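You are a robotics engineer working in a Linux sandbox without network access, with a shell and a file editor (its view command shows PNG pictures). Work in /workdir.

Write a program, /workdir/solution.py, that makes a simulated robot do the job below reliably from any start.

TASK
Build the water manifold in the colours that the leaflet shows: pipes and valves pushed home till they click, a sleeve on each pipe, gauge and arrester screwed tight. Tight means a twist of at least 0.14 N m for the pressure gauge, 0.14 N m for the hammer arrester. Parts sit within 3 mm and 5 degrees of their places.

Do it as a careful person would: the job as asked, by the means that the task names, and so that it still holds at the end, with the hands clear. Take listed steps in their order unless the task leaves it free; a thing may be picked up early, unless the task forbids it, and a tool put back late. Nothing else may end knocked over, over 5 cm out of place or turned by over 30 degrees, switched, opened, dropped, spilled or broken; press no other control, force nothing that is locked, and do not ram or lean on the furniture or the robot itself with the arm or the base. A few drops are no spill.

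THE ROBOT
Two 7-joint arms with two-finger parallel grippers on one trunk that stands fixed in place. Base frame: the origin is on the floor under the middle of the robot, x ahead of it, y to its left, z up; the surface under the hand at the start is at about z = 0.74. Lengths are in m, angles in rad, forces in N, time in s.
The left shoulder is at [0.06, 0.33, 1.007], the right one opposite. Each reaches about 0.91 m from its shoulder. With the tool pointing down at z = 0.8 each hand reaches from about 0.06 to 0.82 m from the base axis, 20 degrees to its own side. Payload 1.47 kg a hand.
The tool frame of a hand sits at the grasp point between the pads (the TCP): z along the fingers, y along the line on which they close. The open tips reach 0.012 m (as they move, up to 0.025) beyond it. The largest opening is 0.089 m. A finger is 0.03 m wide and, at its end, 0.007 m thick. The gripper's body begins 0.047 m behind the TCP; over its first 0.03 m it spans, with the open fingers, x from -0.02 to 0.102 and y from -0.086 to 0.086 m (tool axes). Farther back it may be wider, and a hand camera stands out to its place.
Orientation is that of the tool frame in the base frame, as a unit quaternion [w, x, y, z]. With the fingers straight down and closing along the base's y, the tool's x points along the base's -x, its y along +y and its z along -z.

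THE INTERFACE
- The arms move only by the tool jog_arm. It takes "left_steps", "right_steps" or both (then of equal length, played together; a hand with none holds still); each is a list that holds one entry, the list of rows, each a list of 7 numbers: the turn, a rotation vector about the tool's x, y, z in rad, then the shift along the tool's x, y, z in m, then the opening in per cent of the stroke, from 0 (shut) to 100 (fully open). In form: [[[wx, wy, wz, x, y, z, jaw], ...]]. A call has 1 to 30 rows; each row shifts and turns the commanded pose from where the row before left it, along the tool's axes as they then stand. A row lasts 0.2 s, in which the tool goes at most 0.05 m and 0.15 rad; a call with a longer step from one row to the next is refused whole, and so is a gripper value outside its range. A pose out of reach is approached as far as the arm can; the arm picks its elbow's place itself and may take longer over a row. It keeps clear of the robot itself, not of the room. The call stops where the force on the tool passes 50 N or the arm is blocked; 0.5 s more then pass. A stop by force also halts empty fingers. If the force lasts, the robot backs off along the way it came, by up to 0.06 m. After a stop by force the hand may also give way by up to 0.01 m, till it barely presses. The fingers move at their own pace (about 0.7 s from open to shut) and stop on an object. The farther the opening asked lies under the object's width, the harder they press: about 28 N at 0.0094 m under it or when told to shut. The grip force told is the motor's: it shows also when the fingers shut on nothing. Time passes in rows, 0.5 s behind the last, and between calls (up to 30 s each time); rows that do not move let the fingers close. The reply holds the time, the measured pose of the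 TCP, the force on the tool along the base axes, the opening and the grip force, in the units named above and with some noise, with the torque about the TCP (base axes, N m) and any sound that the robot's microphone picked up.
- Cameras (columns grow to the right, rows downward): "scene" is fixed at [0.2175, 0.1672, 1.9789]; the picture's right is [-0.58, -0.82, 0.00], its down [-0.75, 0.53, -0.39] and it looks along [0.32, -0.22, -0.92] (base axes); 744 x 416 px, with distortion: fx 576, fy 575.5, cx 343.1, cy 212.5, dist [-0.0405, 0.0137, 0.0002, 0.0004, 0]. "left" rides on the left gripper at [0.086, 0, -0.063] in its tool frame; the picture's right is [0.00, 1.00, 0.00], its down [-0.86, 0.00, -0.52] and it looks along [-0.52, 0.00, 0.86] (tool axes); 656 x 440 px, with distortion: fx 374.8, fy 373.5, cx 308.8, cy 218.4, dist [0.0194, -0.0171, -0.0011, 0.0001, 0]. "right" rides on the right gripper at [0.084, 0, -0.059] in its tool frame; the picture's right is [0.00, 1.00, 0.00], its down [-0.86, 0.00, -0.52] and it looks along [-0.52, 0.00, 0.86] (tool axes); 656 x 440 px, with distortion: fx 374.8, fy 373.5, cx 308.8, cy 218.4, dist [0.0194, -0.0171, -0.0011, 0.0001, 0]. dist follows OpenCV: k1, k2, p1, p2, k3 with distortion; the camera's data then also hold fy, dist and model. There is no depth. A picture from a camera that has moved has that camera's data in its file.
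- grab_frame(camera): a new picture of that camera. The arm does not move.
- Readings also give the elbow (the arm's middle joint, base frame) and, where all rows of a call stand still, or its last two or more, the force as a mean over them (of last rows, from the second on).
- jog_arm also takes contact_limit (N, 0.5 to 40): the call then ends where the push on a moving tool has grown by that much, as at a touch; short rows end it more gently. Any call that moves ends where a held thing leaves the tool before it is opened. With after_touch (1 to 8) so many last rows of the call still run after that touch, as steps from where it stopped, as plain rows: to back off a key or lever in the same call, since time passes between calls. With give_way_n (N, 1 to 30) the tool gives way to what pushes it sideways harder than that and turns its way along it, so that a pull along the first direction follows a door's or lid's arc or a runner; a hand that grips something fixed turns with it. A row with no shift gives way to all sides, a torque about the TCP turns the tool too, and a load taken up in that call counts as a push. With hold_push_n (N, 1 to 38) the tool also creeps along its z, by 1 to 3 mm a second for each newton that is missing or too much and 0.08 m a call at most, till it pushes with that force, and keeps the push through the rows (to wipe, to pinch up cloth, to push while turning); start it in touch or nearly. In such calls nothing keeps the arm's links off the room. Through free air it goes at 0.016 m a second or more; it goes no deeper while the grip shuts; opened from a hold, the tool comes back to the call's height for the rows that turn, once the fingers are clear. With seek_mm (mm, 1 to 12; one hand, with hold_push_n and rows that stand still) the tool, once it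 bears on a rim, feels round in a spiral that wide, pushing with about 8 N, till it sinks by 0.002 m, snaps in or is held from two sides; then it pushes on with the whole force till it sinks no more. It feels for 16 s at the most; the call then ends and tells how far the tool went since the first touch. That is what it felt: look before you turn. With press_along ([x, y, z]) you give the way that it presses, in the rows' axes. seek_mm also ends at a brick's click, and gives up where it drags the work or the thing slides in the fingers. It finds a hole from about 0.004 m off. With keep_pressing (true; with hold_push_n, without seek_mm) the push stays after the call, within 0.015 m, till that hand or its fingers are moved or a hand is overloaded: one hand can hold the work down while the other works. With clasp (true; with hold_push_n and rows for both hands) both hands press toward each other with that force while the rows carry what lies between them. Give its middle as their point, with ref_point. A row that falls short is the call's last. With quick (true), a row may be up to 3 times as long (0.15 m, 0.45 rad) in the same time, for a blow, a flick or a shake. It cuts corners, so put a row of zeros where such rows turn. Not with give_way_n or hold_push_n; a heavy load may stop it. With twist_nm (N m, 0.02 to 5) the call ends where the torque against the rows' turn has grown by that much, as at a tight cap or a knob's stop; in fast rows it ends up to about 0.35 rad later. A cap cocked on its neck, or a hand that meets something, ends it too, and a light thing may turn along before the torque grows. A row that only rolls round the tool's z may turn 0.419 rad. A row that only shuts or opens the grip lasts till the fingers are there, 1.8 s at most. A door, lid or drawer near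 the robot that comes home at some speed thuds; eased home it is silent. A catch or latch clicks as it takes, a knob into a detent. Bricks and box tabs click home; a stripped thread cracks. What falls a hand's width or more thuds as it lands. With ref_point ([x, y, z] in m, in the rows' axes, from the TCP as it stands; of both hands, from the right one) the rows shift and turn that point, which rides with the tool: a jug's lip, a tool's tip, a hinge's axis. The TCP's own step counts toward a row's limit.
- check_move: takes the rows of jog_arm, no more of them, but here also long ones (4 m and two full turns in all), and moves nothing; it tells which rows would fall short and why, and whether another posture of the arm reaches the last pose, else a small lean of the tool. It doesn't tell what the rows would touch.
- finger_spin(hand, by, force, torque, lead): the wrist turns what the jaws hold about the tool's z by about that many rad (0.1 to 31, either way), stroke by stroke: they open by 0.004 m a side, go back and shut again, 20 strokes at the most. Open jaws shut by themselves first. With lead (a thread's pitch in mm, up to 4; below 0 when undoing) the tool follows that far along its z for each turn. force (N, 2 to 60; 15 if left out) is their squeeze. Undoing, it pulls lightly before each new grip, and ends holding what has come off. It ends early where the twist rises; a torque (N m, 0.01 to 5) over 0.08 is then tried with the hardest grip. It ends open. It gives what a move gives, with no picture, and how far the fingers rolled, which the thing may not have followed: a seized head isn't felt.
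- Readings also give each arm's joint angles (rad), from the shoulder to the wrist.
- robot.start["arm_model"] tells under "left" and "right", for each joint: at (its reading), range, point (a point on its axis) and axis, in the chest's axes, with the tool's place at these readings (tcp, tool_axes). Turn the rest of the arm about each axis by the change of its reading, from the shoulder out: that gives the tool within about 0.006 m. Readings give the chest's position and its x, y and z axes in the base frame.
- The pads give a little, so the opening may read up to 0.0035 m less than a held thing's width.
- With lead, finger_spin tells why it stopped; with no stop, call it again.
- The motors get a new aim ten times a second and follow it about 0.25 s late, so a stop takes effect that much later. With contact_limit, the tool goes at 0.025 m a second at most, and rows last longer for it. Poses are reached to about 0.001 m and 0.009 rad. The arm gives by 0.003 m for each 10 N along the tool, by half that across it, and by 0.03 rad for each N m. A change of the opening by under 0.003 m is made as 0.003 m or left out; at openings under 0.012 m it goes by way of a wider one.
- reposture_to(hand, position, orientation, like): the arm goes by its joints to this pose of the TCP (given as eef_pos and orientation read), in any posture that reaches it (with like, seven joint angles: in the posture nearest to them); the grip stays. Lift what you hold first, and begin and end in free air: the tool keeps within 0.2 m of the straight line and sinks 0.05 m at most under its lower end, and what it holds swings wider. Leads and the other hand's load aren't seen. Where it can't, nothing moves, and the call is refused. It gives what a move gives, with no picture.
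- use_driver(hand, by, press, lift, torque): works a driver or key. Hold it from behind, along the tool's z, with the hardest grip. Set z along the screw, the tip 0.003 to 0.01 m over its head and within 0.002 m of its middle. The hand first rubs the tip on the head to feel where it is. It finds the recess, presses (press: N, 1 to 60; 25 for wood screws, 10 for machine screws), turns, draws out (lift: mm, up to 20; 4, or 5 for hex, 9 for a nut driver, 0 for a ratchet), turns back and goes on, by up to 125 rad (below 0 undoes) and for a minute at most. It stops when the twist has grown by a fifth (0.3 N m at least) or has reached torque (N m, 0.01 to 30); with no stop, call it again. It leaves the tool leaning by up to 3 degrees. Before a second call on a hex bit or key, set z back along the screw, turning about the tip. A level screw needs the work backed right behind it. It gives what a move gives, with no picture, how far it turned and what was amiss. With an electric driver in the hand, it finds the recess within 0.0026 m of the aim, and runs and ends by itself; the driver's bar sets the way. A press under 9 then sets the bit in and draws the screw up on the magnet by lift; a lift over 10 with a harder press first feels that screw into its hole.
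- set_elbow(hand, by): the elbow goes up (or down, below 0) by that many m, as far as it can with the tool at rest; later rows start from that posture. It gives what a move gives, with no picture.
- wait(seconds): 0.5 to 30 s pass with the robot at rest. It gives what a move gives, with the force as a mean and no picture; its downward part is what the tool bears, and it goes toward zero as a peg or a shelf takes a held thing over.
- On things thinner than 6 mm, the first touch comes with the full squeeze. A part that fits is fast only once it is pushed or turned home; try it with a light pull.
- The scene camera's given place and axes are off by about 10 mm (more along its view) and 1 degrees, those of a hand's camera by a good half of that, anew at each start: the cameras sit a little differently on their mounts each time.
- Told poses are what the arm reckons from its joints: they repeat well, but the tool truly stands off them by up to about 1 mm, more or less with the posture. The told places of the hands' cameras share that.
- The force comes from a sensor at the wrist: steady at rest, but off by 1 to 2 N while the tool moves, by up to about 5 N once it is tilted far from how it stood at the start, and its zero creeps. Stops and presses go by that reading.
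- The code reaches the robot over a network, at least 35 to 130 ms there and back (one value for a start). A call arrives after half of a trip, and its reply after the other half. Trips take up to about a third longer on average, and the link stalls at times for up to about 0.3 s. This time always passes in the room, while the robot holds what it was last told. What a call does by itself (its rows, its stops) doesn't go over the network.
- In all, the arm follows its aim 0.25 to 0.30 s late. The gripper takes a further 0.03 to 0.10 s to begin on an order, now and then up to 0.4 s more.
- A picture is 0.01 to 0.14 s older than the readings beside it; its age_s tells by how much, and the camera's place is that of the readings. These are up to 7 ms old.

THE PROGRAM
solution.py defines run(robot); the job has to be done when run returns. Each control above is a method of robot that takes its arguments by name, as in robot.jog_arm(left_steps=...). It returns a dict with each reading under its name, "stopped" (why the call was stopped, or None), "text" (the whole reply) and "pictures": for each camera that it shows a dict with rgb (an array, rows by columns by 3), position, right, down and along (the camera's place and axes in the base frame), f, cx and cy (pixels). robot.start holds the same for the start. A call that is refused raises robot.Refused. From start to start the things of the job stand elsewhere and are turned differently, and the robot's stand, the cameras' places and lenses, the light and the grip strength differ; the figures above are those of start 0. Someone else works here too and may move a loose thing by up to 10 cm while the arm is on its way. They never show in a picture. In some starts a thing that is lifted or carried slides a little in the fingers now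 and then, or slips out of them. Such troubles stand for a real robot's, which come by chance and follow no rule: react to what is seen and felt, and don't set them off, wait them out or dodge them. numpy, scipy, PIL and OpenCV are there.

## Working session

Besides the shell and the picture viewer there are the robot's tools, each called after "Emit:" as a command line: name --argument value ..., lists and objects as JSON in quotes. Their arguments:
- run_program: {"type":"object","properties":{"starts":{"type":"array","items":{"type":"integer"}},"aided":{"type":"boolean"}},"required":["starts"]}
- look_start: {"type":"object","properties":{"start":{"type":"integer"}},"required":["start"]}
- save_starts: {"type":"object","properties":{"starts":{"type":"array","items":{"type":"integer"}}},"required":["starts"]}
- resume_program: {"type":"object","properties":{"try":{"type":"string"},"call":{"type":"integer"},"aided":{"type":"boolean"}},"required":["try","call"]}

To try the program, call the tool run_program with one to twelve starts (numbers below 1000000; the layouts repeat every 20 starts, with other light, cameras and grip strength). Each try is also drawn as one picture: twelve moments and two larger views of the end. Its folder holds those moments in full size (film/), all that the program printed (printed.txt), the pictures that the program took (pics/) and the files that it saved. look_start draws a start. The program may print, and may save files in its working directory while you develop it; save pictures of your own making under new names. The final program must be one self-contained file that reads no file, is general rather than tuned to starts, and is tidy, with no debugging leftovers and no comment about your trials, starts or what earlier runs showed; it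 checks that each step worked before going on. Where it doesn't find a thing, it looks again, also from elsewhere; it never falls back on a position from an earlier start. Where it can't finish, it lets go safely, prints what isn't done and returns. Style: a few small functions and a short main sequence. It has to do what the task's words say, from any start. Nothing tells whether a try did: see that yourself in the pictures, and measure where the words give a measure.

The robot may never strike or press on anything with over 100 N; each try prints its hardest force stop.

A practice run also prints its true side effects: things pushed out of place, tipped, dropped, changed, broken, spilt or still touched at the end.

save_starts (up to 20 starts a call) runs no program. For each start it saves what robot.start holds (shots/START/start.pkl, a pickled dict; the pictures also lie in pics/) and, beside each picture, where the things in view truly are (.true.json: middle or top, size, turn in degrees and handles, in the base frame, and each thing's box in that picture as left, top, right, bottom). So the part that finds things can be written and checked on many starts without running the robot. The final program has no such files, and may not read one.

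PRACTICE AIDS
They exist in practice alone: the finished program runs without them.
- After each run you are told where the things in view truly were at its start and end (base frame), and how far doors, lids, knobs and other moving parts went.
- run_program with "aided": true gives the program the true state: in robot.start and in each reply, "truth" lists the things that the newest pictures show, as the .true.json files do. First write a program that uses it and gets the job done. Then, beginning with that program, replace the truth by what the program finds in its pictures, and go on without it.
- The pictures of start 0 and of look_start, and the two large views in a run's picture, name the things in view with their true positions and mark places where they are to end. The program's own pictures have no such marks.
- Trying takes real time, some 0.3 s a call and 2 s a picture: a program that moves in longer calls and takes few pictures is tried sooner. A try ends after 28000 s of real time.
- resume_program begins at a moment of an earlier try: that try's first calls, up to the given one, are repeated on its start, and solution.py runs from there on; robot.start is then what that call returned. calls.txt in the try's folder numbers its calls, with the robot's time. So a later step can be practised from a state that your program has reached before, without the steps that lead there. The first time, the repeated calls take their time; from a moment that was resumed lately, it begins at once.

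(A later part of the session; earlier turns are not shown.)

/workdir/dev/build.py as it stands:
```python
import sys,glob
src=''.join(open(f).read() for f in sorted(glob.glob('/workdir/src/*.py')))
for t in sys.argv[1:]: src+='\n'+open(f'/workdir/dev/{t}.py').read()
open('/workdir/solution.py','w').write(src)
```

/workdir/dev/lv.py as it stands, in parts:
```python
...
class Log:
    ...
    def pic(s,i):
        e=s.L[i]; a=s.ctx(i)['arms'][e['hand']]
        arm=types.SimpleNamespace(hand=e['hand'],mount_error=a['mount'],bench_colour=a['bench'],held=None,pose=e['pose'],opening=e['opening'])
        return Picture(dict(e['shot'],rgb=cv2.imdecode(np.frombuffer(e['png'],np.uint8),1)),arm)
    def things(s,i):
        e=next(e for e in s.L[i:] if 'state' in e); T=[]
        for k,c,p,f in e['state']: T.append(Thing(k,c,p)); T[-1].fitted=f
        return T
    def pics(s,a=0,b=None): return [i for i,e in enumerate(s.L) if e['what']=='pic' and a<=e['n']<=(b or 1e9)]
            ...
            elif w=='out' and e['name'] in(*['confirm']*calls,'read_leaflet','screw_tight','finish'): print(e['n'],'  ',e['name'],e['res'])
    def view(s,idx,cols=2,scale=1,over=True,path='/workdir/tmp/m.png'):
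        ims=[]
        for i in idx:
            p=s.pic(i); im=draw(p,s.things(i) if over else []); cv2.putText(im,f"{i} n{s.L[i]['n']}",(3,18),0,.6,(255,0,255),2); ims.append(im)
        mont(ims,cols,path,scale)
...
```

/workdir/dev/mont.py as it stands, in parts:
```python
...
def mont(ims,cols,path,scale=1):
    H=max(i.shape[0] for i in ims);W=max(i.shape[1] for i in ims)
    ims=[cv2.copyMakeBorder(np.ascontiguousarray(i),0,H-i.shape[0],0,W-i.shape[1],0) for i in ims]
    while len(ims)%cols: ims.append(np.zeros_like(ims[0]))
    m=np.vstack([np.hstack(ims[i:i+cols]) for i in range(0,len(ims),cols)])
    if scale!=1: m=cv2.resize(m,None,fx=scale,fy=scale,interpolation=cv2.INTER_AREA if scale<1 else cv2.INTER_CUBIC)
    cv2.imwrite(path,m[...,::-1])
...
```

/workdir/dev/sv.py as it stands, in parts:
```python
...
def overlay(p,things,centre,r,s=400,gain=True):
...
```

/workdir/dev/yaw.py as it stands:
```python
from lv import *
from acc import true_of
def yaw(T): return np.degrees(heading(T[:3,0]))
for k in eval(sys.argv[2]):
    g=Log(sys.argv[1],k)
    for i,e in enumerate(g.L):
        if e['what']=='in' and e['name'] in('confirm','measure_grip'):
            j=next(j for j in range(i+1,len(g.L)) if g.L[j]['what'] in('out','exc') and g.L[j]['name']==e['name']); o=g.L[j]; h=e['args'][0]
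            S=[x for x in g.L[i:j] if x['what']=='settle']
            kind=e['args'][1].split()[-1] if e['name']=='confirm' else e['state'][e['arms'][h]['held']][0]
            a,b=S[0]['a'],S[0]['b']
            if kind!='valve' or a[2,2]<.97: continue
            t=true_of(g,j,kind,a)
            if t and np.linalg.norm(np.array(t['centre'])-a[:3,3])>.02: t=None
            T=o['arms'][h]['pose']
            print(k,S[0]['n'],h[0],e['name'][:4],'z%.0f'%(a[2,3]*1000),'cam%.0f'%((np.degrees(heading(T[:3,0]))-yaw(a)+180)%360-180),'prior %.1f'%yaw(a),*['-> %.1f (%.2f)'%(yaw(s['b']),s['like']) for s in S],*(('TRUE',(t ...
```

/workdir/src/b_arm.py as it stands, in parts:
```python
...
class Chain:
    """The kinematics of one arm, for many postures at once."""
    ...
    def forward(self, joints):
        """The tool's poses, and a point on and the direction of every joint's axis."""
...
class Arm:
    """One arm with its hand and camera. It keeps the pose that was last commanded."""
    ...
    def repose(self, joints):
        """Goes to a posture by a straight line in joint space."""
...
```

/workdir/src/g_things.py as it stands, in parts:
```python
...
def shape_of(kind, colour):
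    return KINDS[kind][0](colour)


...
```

```bash
cd /workdir/dev; sed -i "s/t\['turn'\]/t['yaw']/" yaw.py; python3 yaw.py 14 "[9,2,1,3]" | grep -v "z775"
```

```text
9 489 r meas z841 cam110 prior -60.2 -> -57.7 (0.37) -> -54.8 (0.45) TRUE -56.0 tilt 0 [ 0.5 -1.3 -4. ]
9 510 l meas z942 cam0 prior 0.2 -> 1.0 (0.61) -> 3.3 (0.61)
9 520 l conf z903 cam-0 prior 0.2 -> -3.3 (0.56)
9 523 l conf z903 cam-20 prior -3.3 -> -1.3 (0.64)
9 531 l meas z941 cam-20 prior 0.2 -> -0.4 (0.64) -> 0.1 (0.65)
9 541 l conf z903 cam-19 prior 0.2 -> -2.2 (0.68)
9 568 l meas z840 cam-70 prior -0.1 -> 2.0 (0.67) -> 7.6 (0.74) TRUE 4.0 tilt 0 [-1.3 -0.3 -0. ]
9 587 l meas z941 cam0 prior 0.3 -> 1.3 (0.61) -> -2.4 (0.65) TRUE 0.0 tilt 0 [-1.8 -0.2 -0.2]
9 597 l conf z903 cam-1 prior 0.2 -> -1.6 (0.58) TRUE 0.0 tilt 0 [-0.6 -0.   0. ]
9 624 r meas z840 cam-70 prior 59.8 -> 59.7 (0.56) -> 67.5 (0.64)
9 646 l meas z941 cam-160 prior 0.3 -> -3.2 (0.54) -> -3.6 (0.53)
9 655 l conf z903 cam-156 prior 0.2 -> 0.9 (0.68)
9 682 r meas z840 cam-70 prior 149.7 -> 151.7 (0.66) -> 153.9 (0.66) TRUE 154.0 tilt 1 [ 1.2 -2.   2.8]
9 706 l meas z941 cam-160 prior 0.3 -> 1.8 (0.56) -> 2.9 (0.57) TRUE 0.0 tilt 1 [-1.3 -0.2 -1. ]
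9 715 l conf z903 cam-161 prior 0.2 -> -0.2 (0.63) TRUE 0.0 tilt 0 [-1.8 -0.3  0. ]
9 743 r meas z840 cam110 prior -59.9 -> -60.6 (0.71) -> -54.3 (0.58) TRUE -56.0 tilt 0 [ 2.1 -1.3 -1.5]
9 765 l meas z941 cam-0 prior 0.2 -> -1.2 (0.71) -> -2.5 (0.75) TRUE -3.0 tilt 0 [-1.4 -0.9 -0.1]
9 774 l conf z903 cam1 prior 0.2 -> -3.5 (0.66) TRUE -2.0 tilt 0 [-0.8  0.4  0. ]
9 777 l conf z903 cam-0 prior -3.5 -> -6.3 (0.68) TRUE -2.0 tilt 0 [-0.6  0.4  0. ]
9 784 l meas z941 cam-0 prior 0.2 -> -0.6 (0.74) -> -3.1 (0.75) TRUE 4.0 tilt 0 [-1.1  0.3 -1.6]
9 793 l conf z903 cam1 prior 0.2 -> 3.5 (0.64) TRUE 6.0 tilt 0 [0.1 0.  0. ]
9 796 l conf z903 cam0 prior 3.5 -> 3.0 (0.67) TRUE 6.0 tilt 0 [-0.1  0.1  0. ]
9 803 l meas z941 cam-0 prior 0.1 -> 0.2 (0.73) -> -3.2 (0.76) TRUE 3.0 tilt 0 [-0.8 -0.1 -0.2]
9 812 l conf z903 cam-0 prior 0.2 -> 3.0 (0.66) TRUE 4.0 tilt 0 [-0.2 -0.2  0. ]
9 815 l conf z903 cam0 prior 3.0 -> 4.7 (0.66) TRUE 4.0 tilt 0 [-0.6 -0.2  0. ]
9 823 l meas z941 cam0 prior 0.4 -> 0.8 (0.72) -> 3.1 (0.75) TRUE -1.0 tilt 0 [-0.7 -0.4 -0.8]
9 832 l conf z903 cam-0 prior 0.2 -> 2.0 (0.65) TRUE -1.0 tilt 0 [-0.7 -1.1  0. ]
9 859 r meas z840 cam110 prior -60.0 -> -59.4 (0.73) -> -54.3 (0.58) TRUE -56.0 tilt 0 [ 3.  -0.5 -2. ]
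9 879 r meas z941 cam160 prior 0.1 -> 0.9 (0.54) -> -0.1 (0.53) TRUE -2.0 tilt 1 [ 3.6 -1.9  0.3]
9 888 r conf z903 cam159 prior 0.2 -> -2.5 (0.62) TRUE -3.0 tilt 0 [ 3.5 -1.1  0. ]
9 895 l conf z903 cam-0 prior -2.5 -> -6.3 (0.65) TRUE -3.0 tilt 0 [-1.   0.8  0. ]
9 902 l meas z941 cam0 prior 0.1 -> 0.7 (0.71) -> 0.1 (0.69) TRUE 3.0 tilt 0 [-1.6  0.6 -0.4]
9 911 l conf z903 cam-0 prior 0.2 -> 0.0 (0.67) TRUE 3.0 tilt 0 [-0.1 -0.3  0. ]
2 614 r meas z840 cam110 prior -59.9 -> -59.0 (0.75) -> -53.3 (0.69)
2 635 l meas z941 cam0 prior -0.6 -> -0.6 (0.61) -> 2.5 (0.61)
2 644 l conf z903 cam0 prior -0.3 -> 0.2 (0.62)
2 674 r meas z840 cam110 prior -60.0 -> -59.9 (0.76) -> -57.5 (0.76)
2 696 l meas z941 cam0 prior -0.4 -> -0.2 (0.59) -> 0.5 (0.60)
2 706 l conf z903 cam0 prior -0.3 -> 0.7 (0.67)
2 758 r meas z840 cam109 prior -59.9 -> -59.6 (0.74) -> -58.2 (0.74) TRUE -56.0 tilt 0 [-0.1 -0.3 -1.3]
2 779 r meas z941 cam160 prior -0.4 -> -0.3 (0.59) -> 0.5 (0.57) TRUE -2.0 tilt 2 [ 0.3 -0.4 -0.7]
2 788 r conf z903 cam159 prior -0.3 -> -1.7 (0.68) TRUE -3.0 tilt 0 [-1.3  0.6  0. ]
2 883 r meas z840 cam-111 prior 149.9 -> 148.8 (0.70) -> 153.0 (0.68) TRUE -35.0 tilt 180 [-1.1  0.8 -1.2]
2 906 l meas z941 cam-160 prior -0.2 -> -0.7 (0.58) -> -0.6 (0.58) TRUE -179.0 tilt 180 [ 2.6  2.  -0.2]
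2 915 l meas z840 cam-159 prior 119.9 -> 120.0 (0.59) -> 120.3 (0.55) TRUE -59.0 tilt 180 [-1.9  2.2 -1.4]
2 1115 r meas z840 cam110 prior -60.1 -> -61.0 (0.66) -> -61.9 (0.71) TRUE -56.0 tilt 2 [-1.2  0.4  0.4]
2 1134 r meas z941 cam0 prior -0.4 -> 0.3 (0.72) -> 1.2 (0.74) TRUE 0.0 tilt 0 [-1.4 -0.2 -1.2]
2 1143 r conf z903 cam-0 prior -0.3 -> 0.7 (0.82) TRUE 0.0 tilt 0 [-0.8 -0.3  0. ]
2 1169 r meas z840 cam110 prior -60.0 -> -58.8 (0.78) -> -56.6 (0.77) TRUE -56.0 tilt 0 [-0.8  0.2 -1. ]
2 1190 l meas z941 cam-0 prior -0.3 -> -0.2 (0.72) -> 0.6 (0.74) TRUE 2.0 tilt 1 [-0.5  1.1 -0.1]
2 1199 l conf z903 cam-0 prior -0.3 -> -4.7 (0.64) TRUE 3.0 tilt 0 [0.1 1.6 0. ]
2 1205 r conf z903 cam0 prior -4.7 -> -5.1 (0.70) TRUE 3.0 tilt 0 [-1.  1.  0.]
2 1212 r meas z941 cam-0 prior -0.4 -> 0.3 (0.76) -> -5.7 (0.79) TRUE 7.0 tilt 0 [-1.6  1.3 -0.3]
2 1221 r conf z903 cam-1 prior -0.3 -> -0.5 (0.68) TRUE 9.0 tilt 0 [-0.7  1.3  0. ]
2 1244 r meas z840 cam-70 prior 60.1 -> 63.5 (0.59) -> 69.0 (0.58) TRUE 64.0 tilt 0 [-1.1  0.2  0.7]
2 1263 r meas z941 cam0 prior -0.1 -> 0.2 (0.78) -> -0.1 (0.79) TRUE -1.0 tilt 1 [-1.9  0.2 -0.7]
2 1272 r conf z903 cam-0 prior -0.3 -> 0.6 (0.69) TRUE -2.0 tilt 0 [-0.5  0.7  0. ]
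1 493 l meas z840 cam-70 prior -0.0 -> 0.5 (0.37) -> 13.6 (0.46)
1 514 r meas z941 cam20 prior -0.2 -> -1.1 (0.23) -> -4.7 (0.25)
1 520 r meas z840 cam20 prior 90.2 -> 90.4 (0.26) -> 89.6 (0.41)
1 583 r meas z941 cam-0 prior -0.1 -> -0.7 (0.66) -> -1.9 (0.64)
1 592 r conf z903 cam1 prior -0.3 -> 3.5 (0.65)
1 595 r conf z903 cam20 prior 3.5 -> 3.1 (0.76)
1 603 r meas z941 cam20 prior -0.2 -> -0.4 (0.65) -> -2.4 (0.64)
1 612 r conf z903 cam20 prior -0.3 -> 0.8 (0.74)
1 718 l meas z840 cam-70 prior -0.3 -> -1.5 (0.39) -> -2.3 (0.41)
1 739 r meas z941 cam0 prior -0.1 -> 0.1 (0.63) -> -1.0 (0.63)
1 749 r conf z903 cam0 prior -0.3 -> -1.0 (0.68)
1 774 r meas z840 cam-70 prior 60.1 -> 63.5 (0.64) -> 68.6 (0.70) TRUE 64.0 tilt 1 [ 0.3 -0.5  0.7]
1 793 r meas z941 cam-0 prior -0.2 -> -0.0 (0.64) -> 1.1 (0.66) TRUE 0.0 tilt 0 [-1.6 -0.6 -0.1]
1 802 r conf z903 cam-0 prior -0.3 -> -0.1 (0.67) TRUE 0.0 tilt 0 [-1.  -0.3  0. ]
1 945 l meas z840 cam-70 prior -60.1 -> -58.8 (0.56) -> -50.3 (0.66) TRUE -54.0 tilt 1 [ 0.5 -0.1  0.5]
1 964 l meas z941 cam-20 prior -0.5 -> 2.4 (0.73) -> -0.1 (0.72) TRUE -2.0 tilt 1 [ 0.   0.9 -0.2]
1 973 l conf z903 cam-23 prior -0.3 -> -2.6 (0.82) TRUE -6.0 tilt 0 [0.2 0.3 0. ]
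1 998 l meas z840 cam109 prior 179.7 -> -179.5 (0.79) -> -176.7 (0.81) TRUE -176.0 tilt 0 [ 0.7  0.8 -2.6]
3 586 r meas z840 cam-70 prior -180.0 -> -179.3 (0.58) -> 176.7 (0.52)
3 609 l meas z941 cam-160 prior -0.1 -> -1.2 (0.66) -> -4.9 (0.57)
3 618 l conf z903 cam-159 prior -0.2 -> 0.4 (0.78)
3 646 r meas z840 cam109 prior -60.0 -> -58.9 (0.77) -> -57.0 (0.72)
3 668 l meas z941 cam-0 prior -0.2 -> 0.5 (0.64) -> -0.3 (0.64)
3 678 l conf z903 cam-1 prior -0.2 -> -0.8 (0.72)
3 709 r meas z840 cam-71 prior -149.9 -> -147.6 (0.50) -> -141.5 (0.53) TRUE -146.0 tilt 0 [ 0.  -2.   0.8]
3 731 r meas z941 cam160 prior -0.3 -> 1.3 (0.57) -> -0.7 (0.57) TRUE -2.0 tilt 1 [ 2.1 -2.6  0.1]
3 740 r conf z903 cam159 prior -0.2 -> -3.5 (0.73) TRUE -5.0 tilt 0 [ 1.6 -2.7  0. ]
3 745 r conf z903 cam0 prior -3.5 -> -2.4 (0.67) TRUE -5.0 tilt 0 [-1.4 -1.4  0. ]
3 753 r meas z941 cam0 prior -0.2 -> -1.3 (0.62) -> 2.3 (0.60) TRUE -2.0 tilt 0 [-1.5 -0.9 -0.1]
3 763 r conf z903 cam1 prior -0.2 -> -1.6 (0.65) TRUE -1.0 tilt 0 [-1.2 -0.9  0. ]
3 790 l meas z840 cam-110 prior 60.0 -> 60.1 (0.71) -> 60.8 (0.72) TRUE -121.0 tilt 179 [-0.9  2.2 -2.2]
3 810 l meas z941 cam-160 prior -0.0 -> -1.0 (0.46) -> -2.6 (0.42) TRUE -179.0 tilt 180 [0.8 1.4 0.1]
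3 819 l meas z840 cam-159 prior 119.9 -> 120.4 (0.59) -> 119.9 (0.63) TRUE -58.0 tilt 179 [-2.   0.9 -0.8]
3 911 l meas z840 cam-0 prior -60.0 -> -61.4 (0.74) -> -62.3 (0.75) TRUE -62.0 tilt 0 [-1.1  1.8  0.1]
3 1055 r meas z840 cam-110 prior 180.0 -> -179.0 (0.70) -> 173.7 (0.63) TRUE -5.0 tilt 180 [ 0.3  0.6 -0.6]
3 1076 r meas z941 cam-20 prior -0.1 -> 0.2 (0.77) -> -1.8 (0.74) TRUE 177.0 tilt 179 [-0.7 -1.   0.8]
3 1086 r meas z840 cam-20 prior -29.8 -> -29.3 (0.79) -> -28.9 (0.79) TRUE 147.0 tilt 179 [-1.7 -0.   0.3]
3 1149 r meas z941 cam20 prior -0.1 -> -0.1 (0.69) -> -2.2 (0.72) TRUE 179.0 tilt 179 [-1.1 -1.8  0.8]
3 1159 r meas z841 cam20 prior 30.0 -> 29.5 (0.72) -> 32.6 (0.73) TRUE -151.0 tilt 180 [-1.  -2.2 -0.3]
```

```bash
cd /workdir/dev; python3 lv.py 14 2 268 292 | cut -c1-220; python3 - <<'E'
from lv import *
for k in (2,1):
    g=Log(14,k); last=None; seen=0
    for e in g.L:
        if e['what']=='call': last=e['rep']
        if e['what']=='refused' and seen<5:
            seen+=1; a=e['args']; h=a['hand']; print(k,e['n'],h,np.array(last[h+'_joint angles']),np.array(last[h+'_eef_pos']),'->',np.array(a['like']),np.array(a['position']),e['text'])
            ch=Chain(g.L[0]['rep'],h); Q=np.linspace(last[h+'_joint angles'],a['like'],5); T,p,_=ch.forward(Q); print('  tcp z',T[:,2,3],'elbow',p[-1,3],'wrist',p[-1,5])
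print(ch.range.T)
E
```

```text
268 660s r jog 5r [  1.    0.  -43.9]  [685.4 -33.6 934.2] y-135 l0 F [-0. -0. -0.] o0.0 
268    finish None
268 ===== ['red pipe']
268 -- red pipe left final cost 0.4 w 16.0 op 32.0 grip [ 1.  3. 36.] [-0.04 -0.17 -0.98]
269 663s r rep   [ 586.8 -351.7 1116.2] y-157 l7 F [ 1. -0. -0.] o0.0 
270 665s r rep   [ 330.6 -479.6 1100.6] y-180 l17 F [ 2. -0. -0.] o0.0 
271 668s l rep   [587.2 229.5 888.8] y175 l10 F [ 0.  0. -1.] o88.8 
272 670s l jog 1r [0. 0. 0.]  [587.2 228.2 888.8] y175 l10 F [ 0.  0. -1.] o88.8 
273   PIC 518
273     settle 0.79 [-0.5  0.4  0. ]
273    confirm 0.0005185914282577198
274 673s l jog 5r [-0.5 -0.3 -0.1]  [587.2 228.3 888.7] y175 l10 F [ 1.  0. -1.] o32.0 
275 676s l jog 13r [-10.4   0.   59.1] {'contact_limit': 4} [587.1 228.4 829.8] y175 l10 F [ 1.  0. -1.] o32.0 
276 677s l jog 1r [0. 0. 0.]  [586.9 228.5 829.6] y175 l10 F [ 0.  0. -1.] o15.8 
277 679s l jog 4r [  8.8   0.2 -50. ]  [586.8 228.2 880.8] y175 l10 F [ 0.  0. -1.] o15.8 
278 681s l rep   [ 658.9   85.5 1048.6] y155 l15 F [ 0.  0. -1.] o15.8 
279 682s l rep   [ 661.3  -66.8 1000.1] y135 l13 F [ 1.  0. -1.] o15.8 
280 684s l rep   [660.9 -67.1 922.3] y135 l10 F [ 0.  0. -1.] o15.8 
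281 686s l jog 1r [0. 0. 0.]  [661.  -67.1 921.1] y135 l10 F [ 0.  0. -1.] o15.8 
282   PIC 534
282     settle 0.50 [-0.6  0.5 -0.1]
282     settle 0.68 [-2.9  3.6 -5.2]
282     settle 0.66 [0.5 1.3 0. ]
283 688s l rep   [668.  -79.4 997.7] y135 l12 F [ 0.  0. -1.] o15.8 
284 689s l rep   [674.6 -83.4 921.1] y135 l8 F [0. 0. 0.] o15.8 
285 690s l jog 4r [13.9 -3.   6.8] {'contact_limit': 4} [674.5 -83.8 919.5] y135 l8 F [ 0.  0. -1.] o15.8 
286 708s l jog 3r [0. 0. 0.] {'hold_push_n': 8, 'seek_mm': 4} [674.4 -83.5 906.1] y134 l8 F [0. 0. 8.] o15.5 the left tool went since the first touch: [0.0, 0.0, -0.0007]
286   EXC work_on Setback('it does not go into its socket')
287 709s l jog 2r [  3.1  -0.1 -19.8]  [673.2 -83.  918.5] y135 l9 F [ 1.  0. -1.] o15.5 
288 711s l rep   [ 581.7  -30.5 1071.6] y119 l13 F [ 0. -0. -1.] o15.5 
289 713s l rep   [434.7  71.9 891.4] y105 l7 F [ 0.  0. -1.] o15.5 
290 714s l jog 1r [0. 0. 0.]  [435.2  71.5 891.6] y105 l7 F [ 0.  0. -0.] o15.5 
291   PIC 555
291     settle 0.80 [0.1 0.9 0.1]
291     settle 0.80 [-0.3  2.1 -1.4]
292 718s l jog 12r [-6.4  0.4 58.8] {'contact_limit': 4} [435.6  69.8 832.7] y105 l7 F [ 0.  0. -1.] o15.5 
2 814 right [ 0.379 -0.141  0.016  2.365 -0.099  0.255  1.218] [ 0.56  -0.121  1.011] -> [ 0.744  0.194 -0.02   2.42   0.148 -0.329  0.585] [0.511 0.039 0.923] it found no way there; nothing moved
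  tcp z [1.01  0.988 0.966 0.944 0.923] elbow [ 0.14  -0.258  1.284] wrist [ 0.32  -0.1    1.028]
2 1047 right [0.695 0.155 0.044 2.269 0.349 0.216 0.482] [0.482 0.045 0.9  ] -> [ 0.963  0.068 -0.012  2.576  0.114 -0.653 -0.052] [0.404 0.111 1.   ] it found no way there; nothing moved
  tcp z [0.901 0.918 0.942 0.969 1.   ] elbow [ 0.102 -0.271  1.296] wrist [ 0.236 -0.083  1.032]
1 1075 right [ 0.641  0.138 -0.12   2.67   0.887 -0.527 -0.351] [ 0.524 -0.236  0.869] -> [ 0.351 -0.426 -0.052  2.406  0.136  0.651  0.195] [ 0.495 -0.183  1.053] it found no way there; nothing moved
  tcp z [0.868 0.907 0.957 1.007 1.053] elbow [-0.008 -0.358  1.295] wrist [ 0.321 -0.254  1.23 ]
1 1079 right [ 0.691  0.031 -0.127  2.621  1.15  -0.49  -0.618] [ 0.524 -0.236  0.907] -> [ 0.741 -0.178 -0.149  2.2    0.163  0.581  0.466] [ 0.497 -0.023  1.052] it found no way there; nothing moved
  tcp z [0.908 0.943 0.984 1.02  1.052] elbow [ 0.065 -0.336  1.304] wrist [ 0.347 -0.143  1.224]
1 1082 right [ 0.689  0.031 -0.127  2.621  1.15  -0.49  -0.62 ] [ 0.524 -0.236  0.908] -> [ 0.281 -0.224 -0.043  2.539  0.346  0.359 -0.111] [ 0.515 -0.213  0.944] it found no way there; nothing moved
  tcp z [0.908 0.918 0.93  0.939 0.944] elbow [ 0.047 -0.336  1.304] wrist [ 0.342 -0.262  1.129]
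1 1085 right [ 0.689  0.031 -0.127  2.621  1.15  -0.49  -0.62 ] [ 0.524 -0.236  0.908] -> [ 0.518 -0.161 -0.043  2.484  0.264  0.313 -0.613] [ 0.499 -0.103  0.948] it found no way there; nothing moved
  tcp z [0.908 0.92  0.933 0.942 0.948] elbow [ 0.065 -0.33   1.304] wrist [ 0.334 -0.19   1.127]
1 1088 right [ 0.689  0.031 -0.127  2.621  1.15  -0.49  -0.62 ] [ 0.524 -0.236  0.908] -> [ 0.85  -0.05  -0.182  1.995  0.319  0.585  0.391] [0.51  0.053 1.094] it found no way there; nothing moved
  tcp z [0.908 0.949 0.999 1.049 1.094] elbow [ 0.091 -0.309  1.302] wrist [ 0.364 -0.093  1.249]
[[-3.054 -2.025 -3.054 -0.052 -3.054 -1.658 -3.054]
 [ 3.054  2.059  3.054  3.159  3.054  3.107  3.054]]
```

```bash
cd /workdir/dev; cat > pv.py <<'E'
"""pv.py RUN "[(k,n),..]" [r] : crops around what was settled at call n"""
from lv import *
ims=[]; r=float(sys.argv[3]) if len(sys.argv)>3 else .07; logs={}
for k,n in eval(sys.argv[2]):
    g=logs.get(k) or logs.setdefault(k,Log(sys.argv[1],k))
    j=next(j for j,e in enumerate(g.L) if e['what']=='settle' and e['n']>=n); s=g.L[j]; p=g.pic(max(x for x in g.pics() if x<j))
    T=[t for t in g.things(max(i for i in range(j) if 'state' in g.L[i])) if t.pose is not None]
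    e=next(e for e in g.L[j::-1] if e['what']=='in'); h=e['args'][0]
    if e['name']=='confirm': c=e['args'][1].split(); sh=shape_of(c[-1],c[0] if len(c)>1 else None)
    else: c=e['state'][e['arms'][h]['held']]; sh=shape_of(*c[:2])
    im=overlay(p,[(sh,s['b'])],s['b'][:3,3],r,s=400); cv2.putText(im,f"{k} n{s['n']} {s['like']:.2f}",(3,18),0,.6,(255,0,255),2); ims.append(im)
mont(ims,4,'/workdir/tmp/m.png',1)
E
python3 pv.py 14 "[(2,273),(2,282),(2,987),(3,387),(1,482),(1,493),(1,500),(1,514),(2,807),(2,890),(3,781),(3,797),(9,489),(9,774),(9,715),(1,1069)]"
```

```text
(no output)
```

View /workdir/tmp/m.png

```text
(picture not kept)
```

```bash
cd /workdir/dev; cat > x.py <<'E'
from lv import *
for run,ks in((13,(0,3,6,9)),(14,(1,2,3,9))):
  for k in ks:
    g=Log(run,k); last=g.L[0]['rep']; nref=0
    for e in g.L:
        if e['what'] in('call','refused') and e['name']=='reposture_to':
            a=e['args']; h=a['hand']; q0=np.array(last[h+'_joint angles']); q1=np.array(a['like'])
            if min(q0[5],q1[5])<0.1 or e['what']=='refused':
                nref+=e['what']=='refused'
                if nref<3: print(run,k,e['n'],e['what'][:3],h[0],np.round(q0,2),np.round(q1,2),'' if e['what']=='refused' else '%.2f'%np.abs(np.array(e['rep'][h+'_joint angles'])-q1).max())
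        if e['what']=='call' and 'left_joint angles' in e['rep']: last=e['rep']
E
python3 x.py | cut -c1-170 | awk 'NR<=70'
```

```text
13 0 52 cal r [ 0.4   0.05  0.04  2.36 -0.65  0.19  1.02] [ 0.28  0.61 -0.05  1.95  0.09 -0.38 -0.03] 0.05
13 0 55 cal r [ 0.28  0.61 -0.03  1.94  0.15 -0.37 -0.08] [ 0.47  0.56 -0.22  1.91  0.25 -0.27 -0.05] 0.05
13 0 56 cal r [ 0.46  0.56 -0.2   1.91  0.3  -0.26 -0.09] [ 0.6   0.66 -0.35  1.86  0.32 -0.23  0.01] 0.07
13 0 59 cal r [ 0.6   0.66 -0.32  1.85  0.39 -0.23 -0.05] [ 0.06 -0.06 -0.21  2.12  0.24  0.53 -0.31] 0.18
13 0 223 cal r [ 0.52 -0.19 -0.39  2.38  0.08  0.13 -0.19] [ 1.13 -0.39 -0.83  2.67  0.29 -0.16 -0.61] 0.01
13 0 226 cal r [ 1.11 -0.39 -0.82  2.67  0.28 -0.16 -0.6 ] [ 0.6  -0.59 -0.12  2.48  0.23  0.8  -0.61] 0.01
13 0 244 cal l [ 0.62  0.21 -0.21  1.93  0.35  0.38  0.74] [ 0.87  0.35 -0.14  2.18  0.48 -0.22  0.32] 0.01
13 0 245 cal l [ 0.87  0.35 -0.14  2.18  0.48 -0.22  0.32] [ 1.13  0.48 -0.08  2.43  0.61 -0.83 -0.12] 0.01
13 0 255 cal l [ 1.1   0.51 -0.06  2.42  0.59 -0.85 -0.11] [ 1.13  0.4  -0.07  2.44  0.64 -0.81 -0.17] 0.01
13 0 256 cal l [ 1.12  0.4  -0.07  2.44  0.63 -0.81 -0.16] [ 0.33 -0.2  -0.09  2.42  0.36  0.24 -0.37] 0.06
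13 3 56 cal l [-0.11 -0.06  0.    2.12  0.01  0.46 -0.27] [ 0.32  0.67  0.05  1.86 -0.08 -0.38  0.02] 0.08
13 3 59 cal l [ 0.31  0.67  0.08  1.86 -0.01 -0.38 -0.05] [ 0.36  0.66  0.02  1.82 -0.02 -0.29  0.  ] 0.05
13 3 62 cal l [ 0.35  0.66  0.04  1.82  0.03 -0.3  -0.05] [-0.06 -0.07 -0.03  2.11  0.06  0.49 -0.31] 0.00
13 3 137 cal l [ 0.37  0.39  0.1   1.71 -0.35  0.35 -0.78] [ 0.61  0.33  0.06  2.53 -0.44 -0.8   0.11] 0.04
13 3 138 cal l [ 0.58  0.33  0.1   2.53 -0.44 -0.8   0.1 ] [ 0.63  0.44  0.05  2.51 -0.4  -0.86  0.06] 0.04
13 3 148 cal l [ 0.59  0.48  0.1   2.51 -0.38 -0.88  0.02] [ 0.57  0.36  0.11  2.53 -0.41 -0.82  0.07] 0.01
13 3 149 cal l [ 0.56  0.35  0.12  2.53 -0.41 -0.81  0.07] [ 0.05 -0.22  0.01  2.46 -0.16  0.23 -0.25] 0.02
13 6 55 cal l [-0.08 -0.04 -0.02  2.08  0.02  0.48 -0.28] [ 0.36  0.73  0.02  1.76 -0.04 -0.33  0.01] 0.08
13 6 58 cal l [ 0.35  0.73  0.06  1.76  0.03 -0.34 -0.07] [-0.06 -0.03 -0.02  2.08  0.06  0.47 -0.32] 0.01
13 6 61 cal r [ 0.05 -0.03 -0.14  2.07  0.19  0.51 -0.29] [ 0.66  0.73 -0.26  1.75  0.3  -0.27 -0.02] 0.02
13 6 64 cal r [ 0.67  0.73 -0.26  1.75  0.32 -0.27 -0.04] [ 0.1  -0.03 -0.18  2.07  0.2   0.51 -0.3 ] 0.11
13 6 85 cal l [-0.07 -0.04  0.1   2.2   0.02  0.31 -0.17] [ 0.04 -0.12  0.21  2.41 -0.59  0.03  0.64] 0.03
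13 6 88 cal l [ 0.02 -0.12  0.24  2.41 -0.6   0.02  0.65] [ 0.21 -0.33  0.02  2.41 -0.06  0.52 -0.32] 0.01
13 9 55 cal l [-0.15 -0.05  0.02  2.11 -0.04  0.46 -0.26] [ 0.2   0.69  0.11  1.83 -0.19 -0.37  0.05] 0.07
13 9 58 cal l [ 0.18  0.69  0.14  1.83 -0.13 -0.37 -0.02] [ 0.23  0.68  0.1   1.8  -0.11 -0.28  0.01] 0.03
13 9 61 cal l [ 0.23  0.67  0.11  1.8  -0.09 -0.27 -0.02] [-0.12 -0.06  0.    2.09 -0.    0.51 -0.29] 0.04
13 9 72 cal r [ 0.53  0.34  0.    1.58 -0.21  0.76  0.72] [ 0.59  0.12  0.13  2.64 -0.12 -0.17  0.06] 0.13
13 9 82 cal r [ 0.55  0.14  0.13  2.63 -0.31 -0.18  0.22] [ 0.04 -0.33  0.01  2.51 -0.11  0.55 -0.18] 0.01
13 9 114 cal l [ 0.35  0.36  0.01  1.66 -0.1   0.7  -0.2 ] [ 0.67  0.5   0.02  1.84 -0.08  0.05 -0.09] 0.03
13 9 115 cal l [ 0.67  0.5   0.01  1.83 -0.11  0.06 -0.06] [ 0.98  0.64  0.02  2.01 -0.07 -0.58  0.02] 0.03
13 9 116 cal l [ 0.97  0.64  0.04  2.01 -0.04 -0.58 -0.01] [ 0.99  0.73  0.02  1.98 -0.06 -0.61  0.02] 0.04
13 9 126 cal l [ 0.96  0.74  0.05  1.97 -0.03 -0.62 -0.03] [ 0.96  0.66  0.06  2.01 -0.03 -0.59 -0.02] 0.00
13 9 127 cal l [ 0.96  0.65  0.06  2.01 -0.04 -0.59 -0.02] [ 0.24 -0.07 -0.02  2.2   0.03  0.35 -0.29] 0.07
14 1 53 cal r [ 0.46  0.06  0.03  2.35 -0.61  0.18  1.  ] [ 0.41  0.63 -0.09  1.93  0.18 -0.4  -0.06] 0.05
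14 1 56 cal r [ 0.44  0.63 -0.12  1.93  0.14 -0.39 -0.01] [ 0.71  0.68 -0.3   1.88  0.58 -0.38 -0.18] 0.03
14 1 59 cal r [ 0.71  0.68 -0.3   1.89  0.55 -0.39 -0.16] [ 0.54  0.62 -0.22  1.43  0.23  0.42  0.08] 0.01
14 1 488 cal l [ 1.23  0.74 -0.11  1.87  0.09 -0.24  0.04] [ 0.38 -0.03 -0.11  2.13  0.09  0.52 -0.26] 0.10
14 1 670 cal l [-0.14 -0.19  0.1   2.37  0.22  0.36 -0.42] [ 0.02 -0.27  0.27  2.55 -0.38  0.03  0.49] 0.03
14 1 673 cal l [ 0.01 -0.27  0.28  2.56 -0.36  0.02  0.47] [ 0.19 -0.32  0.07  2.41  0.06  0.53 -0.4 ] 0.01
14 1 823 cal r [ 0.88  0.03  0.1   2.12 -0.19  0.43 -0.71] [ 0.76  0.73  0.11  2.01 -0.49 -0.65  0.14] 0.82
14 1 830 cal l [-0.13 -1.14 -0.13  2.73  0.09  1.1  -0.47] [-0.07 -0.17 -0.06  2.44  0.15  0.08 -0.17] 0.01
14 1 833 cal l [-0.08 -0.17 -0.05  2.44  0.14  0.08 -0.17] [ 0.1   0.14  0.05  1.85  0.6   0.71 -1.05] 0.06
14 1 920 cal r [ 0.02 -0.06  0.04  2.14 -0.4   0.47  0.6 ] [ 0.09 -0.19  0.26  2.43 -0.84  0.1   0.96] 0.02
14 1 934 cal l [-0.47 -0.3   0.02  2.51 -0.44  0.38 -0.11] [-0.48  0.19  0.16  2.64 -0.96 -0.55  0.34] 0.04
14 1 941 cal l [-0.46  0.29  0.16  2.66 -0.79 -0.61  0.15] [-0.09  0.09  0.15  2.44 -0.59  0.02 -0.28] 0.02
14 1 942 cal l [-0.11  0.09  0.17  2.44 -0.59  0.02 -0.28] [ 0.28 -0.12  0.15  2.23 -0.38  0.65 -0.71] 0.03
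14 1 996 cal l [ 0.71  0.26  0.3   1.89 -0.38  0.34 -0.78] [ 0.72  0.74  0.12  1.99 -0.53 -0.65  0.15] 0.04
14 1 1006 cal l [ 0.67  0.77  0.18  1.98 -0.53 -0.63  0.1 ] [ 0.4   0.37  0.43  1.97 -0.87 -0.42  0.47] 0.01
14 1 1007 cal l [ 0.41  0.37  0.42  1.97 -0.87 -0.43  0.47] [ 0.71  0.66  0.19  1.45 -0.41  0.43  0.75] 0.01
14 1 1066 cal r [0.18 0.01 0.18 2.22 0.47 0.37 0.15] [ 0.68  0.02 -0.13  2.65  1.06 -0.51 -0.53] 0.38
14 1 1067 cal r [ 0.3   0.02  0.25  2.66  1.06 -0.52 -0.54] [ 0.65  0.14 -0.14  2.69  0.82 -0.56 -0.29] 0.03
14 1 1068 cal r [ 0.62  0.14 -0.11  2.69  0.81 -0.56 -0.28] [ 0.58  0.27 -0.11  2.69  0.65 -0.62 -0.12] 0.03
14 1 1075 ref r [ 0.64  0.14 -0.12  2.67  0.89 -0.53 -0.35] [ 0.35 -0.43 -0.05  2.41  0.14  0.65  0.19] 
14 1 1078 cal r [ 0.64  0.14 -0.12  2.67  0.88 -0.53 -0.34] [ 0.68  0.03 -0.12  2.62  1.14 -0.49 -0.61] 0.01
14 1 1079 ref r [ 0.69  0.03 -0.13  2.62  1.15 -0.49 -0.62] [ 0.74 -0.18 -0.15  2.2   0.16  0.58  0.47] 
14 2 53 cal r [ 0.59  0.08 -0.06  2.32 -0.55  0.22  1.  ] [ 0.6   0.67 -0.2   1.85  0.29 -0.32 -0.06] 0.01
14 2 56 cal r [ 0.6   0.67 -0.2   1.85  0.28 -0.33 -0.05] [ 0.07 -0.06 -0.15  2.12  0.18  0.48 -0.31] 0.08
14 2 59 cal l [-0.05 -0.04 -0.03  2.09  0.07  0.47 -0.3 ] [ 0.46  0.72 -0.03  1.78  0.04 -0.34 -0.01] 0.03
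14 2 62 cal l [ 0.45  0.72 -0.01  1.78  0.07 -0.34 -0.04] [-0.01 -0.04 -0.06  2.08  0.08  0.47 -0.3 ] 0.02
14 2 74 cal r [ 0.83  0.19  0.1   2.01 -0.14  0.42 -0.45] [ 0.88  0.3   0.02  2.31 -0.01 -0.26 -0.24] 0.05
14 2 75 cal r [ 0.89  0.3  -0.    2.31 -0.06 -0.26 -0.2 ] [ 0.87  0.4  -0.01  2.62  0.09 -0.95 -0.01] 0.01
14 2 76 cal r [ 0.86  0.39  0.    2.62  0.09 -0.95 -0.02] [ 0.87  0.53 -0.01  2.58  0.08 -1.02 -0.  ] 0.02
14 2 86 cal r [ 0.84  0.55  0.02  2.57  0.08 -1.02 -0.02] [ 0.85  0.42  0.02  2.61  0.09 -0.97 -0.02] 0.00
14 2 87 cal r [ 0.84  0.42  0.02  2.61  0.09 -0.97 -0.03] [ 0.84  0.36  0.01  2.23  0.07 -0.19 -0.  ] 0.02
14 2 88 cal r [ 0.84  0.36  0.02  2.23  0.09 -0.2  -0.02] [0.83 0.31 0.01 1.84 0.04 0.58 0.02] 0.02
14 2 100 cal r [ 0.84  0.32  0.02  1.76 -0.04  0.63  0.01] [ 0.86  0.37  0.02  2.13 -0.11 -0.11  0.02] 0.01
14 2 101 cal r [ 0.86  0.37  0.03  2.13 -0.1  -0.1   0.01] [ 0.87  0.42  0.02  2.5  -0.17 -0.85  0.03] 0.06
14 2 102 cal r [ 0.82  0.42  0.08  2.5  -0.16 -0.85  0.  ] [ 0.88  0.54  0.02  2.46 -0.16 -0.9   0.01] 0.02
14 2 112 cal r [ 0.85  0.56  0.05  2.46 -0.15 -0.93 -0.01] [ 0.85  0.33  0.07  2.27 -0.08 -0.32 -0.06] 0.04
14 2 113 cal r [ 0.86  0.33  0.06  2.27 -0.11 -0.32 -0.02] [ 0.86  0.1   0.09  2.08 -0.    0.29 -0.1 ] 0.10
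```

```bash
cd /workdir; cat > dev/t_exp.py <<'E'
def run(robot):
    arm = Arm(robot, "right"); left = Arm(robot, "left")
    left.repose(left.rest); arm.repose(arm.rest)
    def go(q, tag):
        try: arm.repose(np.array(q)); print(tag, "ok", np.round(arm.joints - q, 2)); return True
        except Setback as e: print(tag, e); return False
    cases = [([0.379,-0.141,0.016,2.365,-0.099,0.255,1.218],[0.744,0.194,-0.02,2.42,0.148,-0.329,0.585]),
             ([0.695,0.155,0.044,2.269,0.349,0.216,0.482],[0.963,0.068,-0.012,2.576,0.114,-0.653,-0.052]),
             ([0.691,0.031,-0.127,2.621,1.15,-0.49,-0.618],[0.741,-0.178,-0.149,2.2,0.163,0.581,0.466])]
    for k, (a, b) in enumerate(cases):
        go(a, f"{k} start")
        if not go(b, f"{k} goal"):
            for j, q in enumerate(np.linspace(a, b, 6)[1:]): go(q, f"{k} step {j}")
        go(arm.rest, "rest")
E
python3 dev/build.py t_exp
```

```text
(no output)
```

Emit:
run_program --starts '[2]' --aided true

```text
start 2: the program ran to its end; ended at 28 s after 11 calls; force stops 0; side effects: none; picture: runs/015_start2/film.png
truly, at the start (base frame, m): marker sleeve middle [0.775, -0.078, 0.75], turned 119.0 degrees; marker sleeve middle [0.446, 0.274, 0.75], turned 17.0 degrees; marker sleeve middle [0.614, 0.161, 0.75], turned 75.0 degrees; marker sleeve middle [0.737, 0.188, 0.75], turned 120.0 degrees; marker sleeve middle [0.727, 0.247, 0.75], turned 144.0 degrees; marker sleeve middle [0.687, 0.165, 0.75], turned 8.0 degrees; pipe stub middle [0.537, 0.325, 0.793], turned -91.0 degrees; pipe stub middle [0.535, 0.277, 0.793], turned -91.0 degrees; pipe stub middle [0.534, 0.229, 0.793], turned -91.0 degrees; pipe stub middle [0.593, 0.324, 0.793], turned -91.0 degrees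; pipe stub middle [0.591, 0.276, 0.793], turned -91.0 degrees; pipe stub middle [0.59, 0.228, 0.793], turned -91.0 degrees; shut-off valve middle [0.391, -0.294, 0.751], turned -31.0 degrees; shut-off valve middle [0.569, -0.27, 0.751], turned 155.0 degrees; shut-off valve middle [0.858, -0.317, 0.751], turned -124.0 degrees; shut-off valve middle [0.909, -0.46, 0.751], turned 70.0 degrees
truly, at the end (base frame, m): marker sleeve middle [0.775, -0.078, 0.75], turned 119.0 degrees; marker sleeve middle [0.446, 0.274, 0.75], turned 17.0 degrees; marker sleeve middle [0.614, 0.161, 0.75], turned 75.0 degrees; marker sleeve middle [0.737, 0.188, 0.75], turned 120.0 degrees; marker sleeve middle [0.727, 0.247, 0.75], turned 144.0 degrees; marker sleeve middle [0.687, 0.165, 0.75], turned 8.0 degrees; pipe stub middle [0.537, 0.325, 0.793], turned -91.0 degrees; pipe stub middle [0.535, 0.277, 0.793], turned -91.0 degrees; pipe stub middle [0.534, 0.229, 0.793], turned -91.0 degrees; pipe stub middle [0.593, 0.324, 0.793], turned -91.0 degrees; pipe stub middle [0.591, 0.276, 0.793], turned -91.0 degrees; pipe stub middle [0.59, 0.228, 0.793], turned -91.0 degrees; shut-off valve middle [0.391, -0.294, 0.751], turned -31.0 degrees; shut-off valve middle [0.569, -0.27, 0.751], turned 155.0 degrees; shut-off valve middle [0.858, -0.317, 0.751], turned -124.0 degrees; shut-off valve middle [0.909, -0.46, 0.751], turned 70.0 degrees
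0 start ok [-0.05  0.    0.05  0.    0.01 -0.01 -0.  ]
0 goal ok [-0.01  0.    0.01  0.    0.02 -0.   -0.01]
rest ok [-0. -0. -0.  0.  0. -0. -0.]
1 start ok [-0.02  0.    0.02 -0.   -0.04  0.    0.04]
1 goal ok [-0.03  0.    0.03  0.   -0.   -0.    0.  ]
rest ok [-0.01 -0.   -0.    0.    0.   -0.   -0.01]
2 start ok [-0.2  -0.    0.2   0.   -0.01 -0.    0.  ]
2 goal ok [-0.04 -0.    0.04  0.    0.01 -0.   -0.01]
rest ok [-0. -0. -0.  0.  0. -0. -0.]
```

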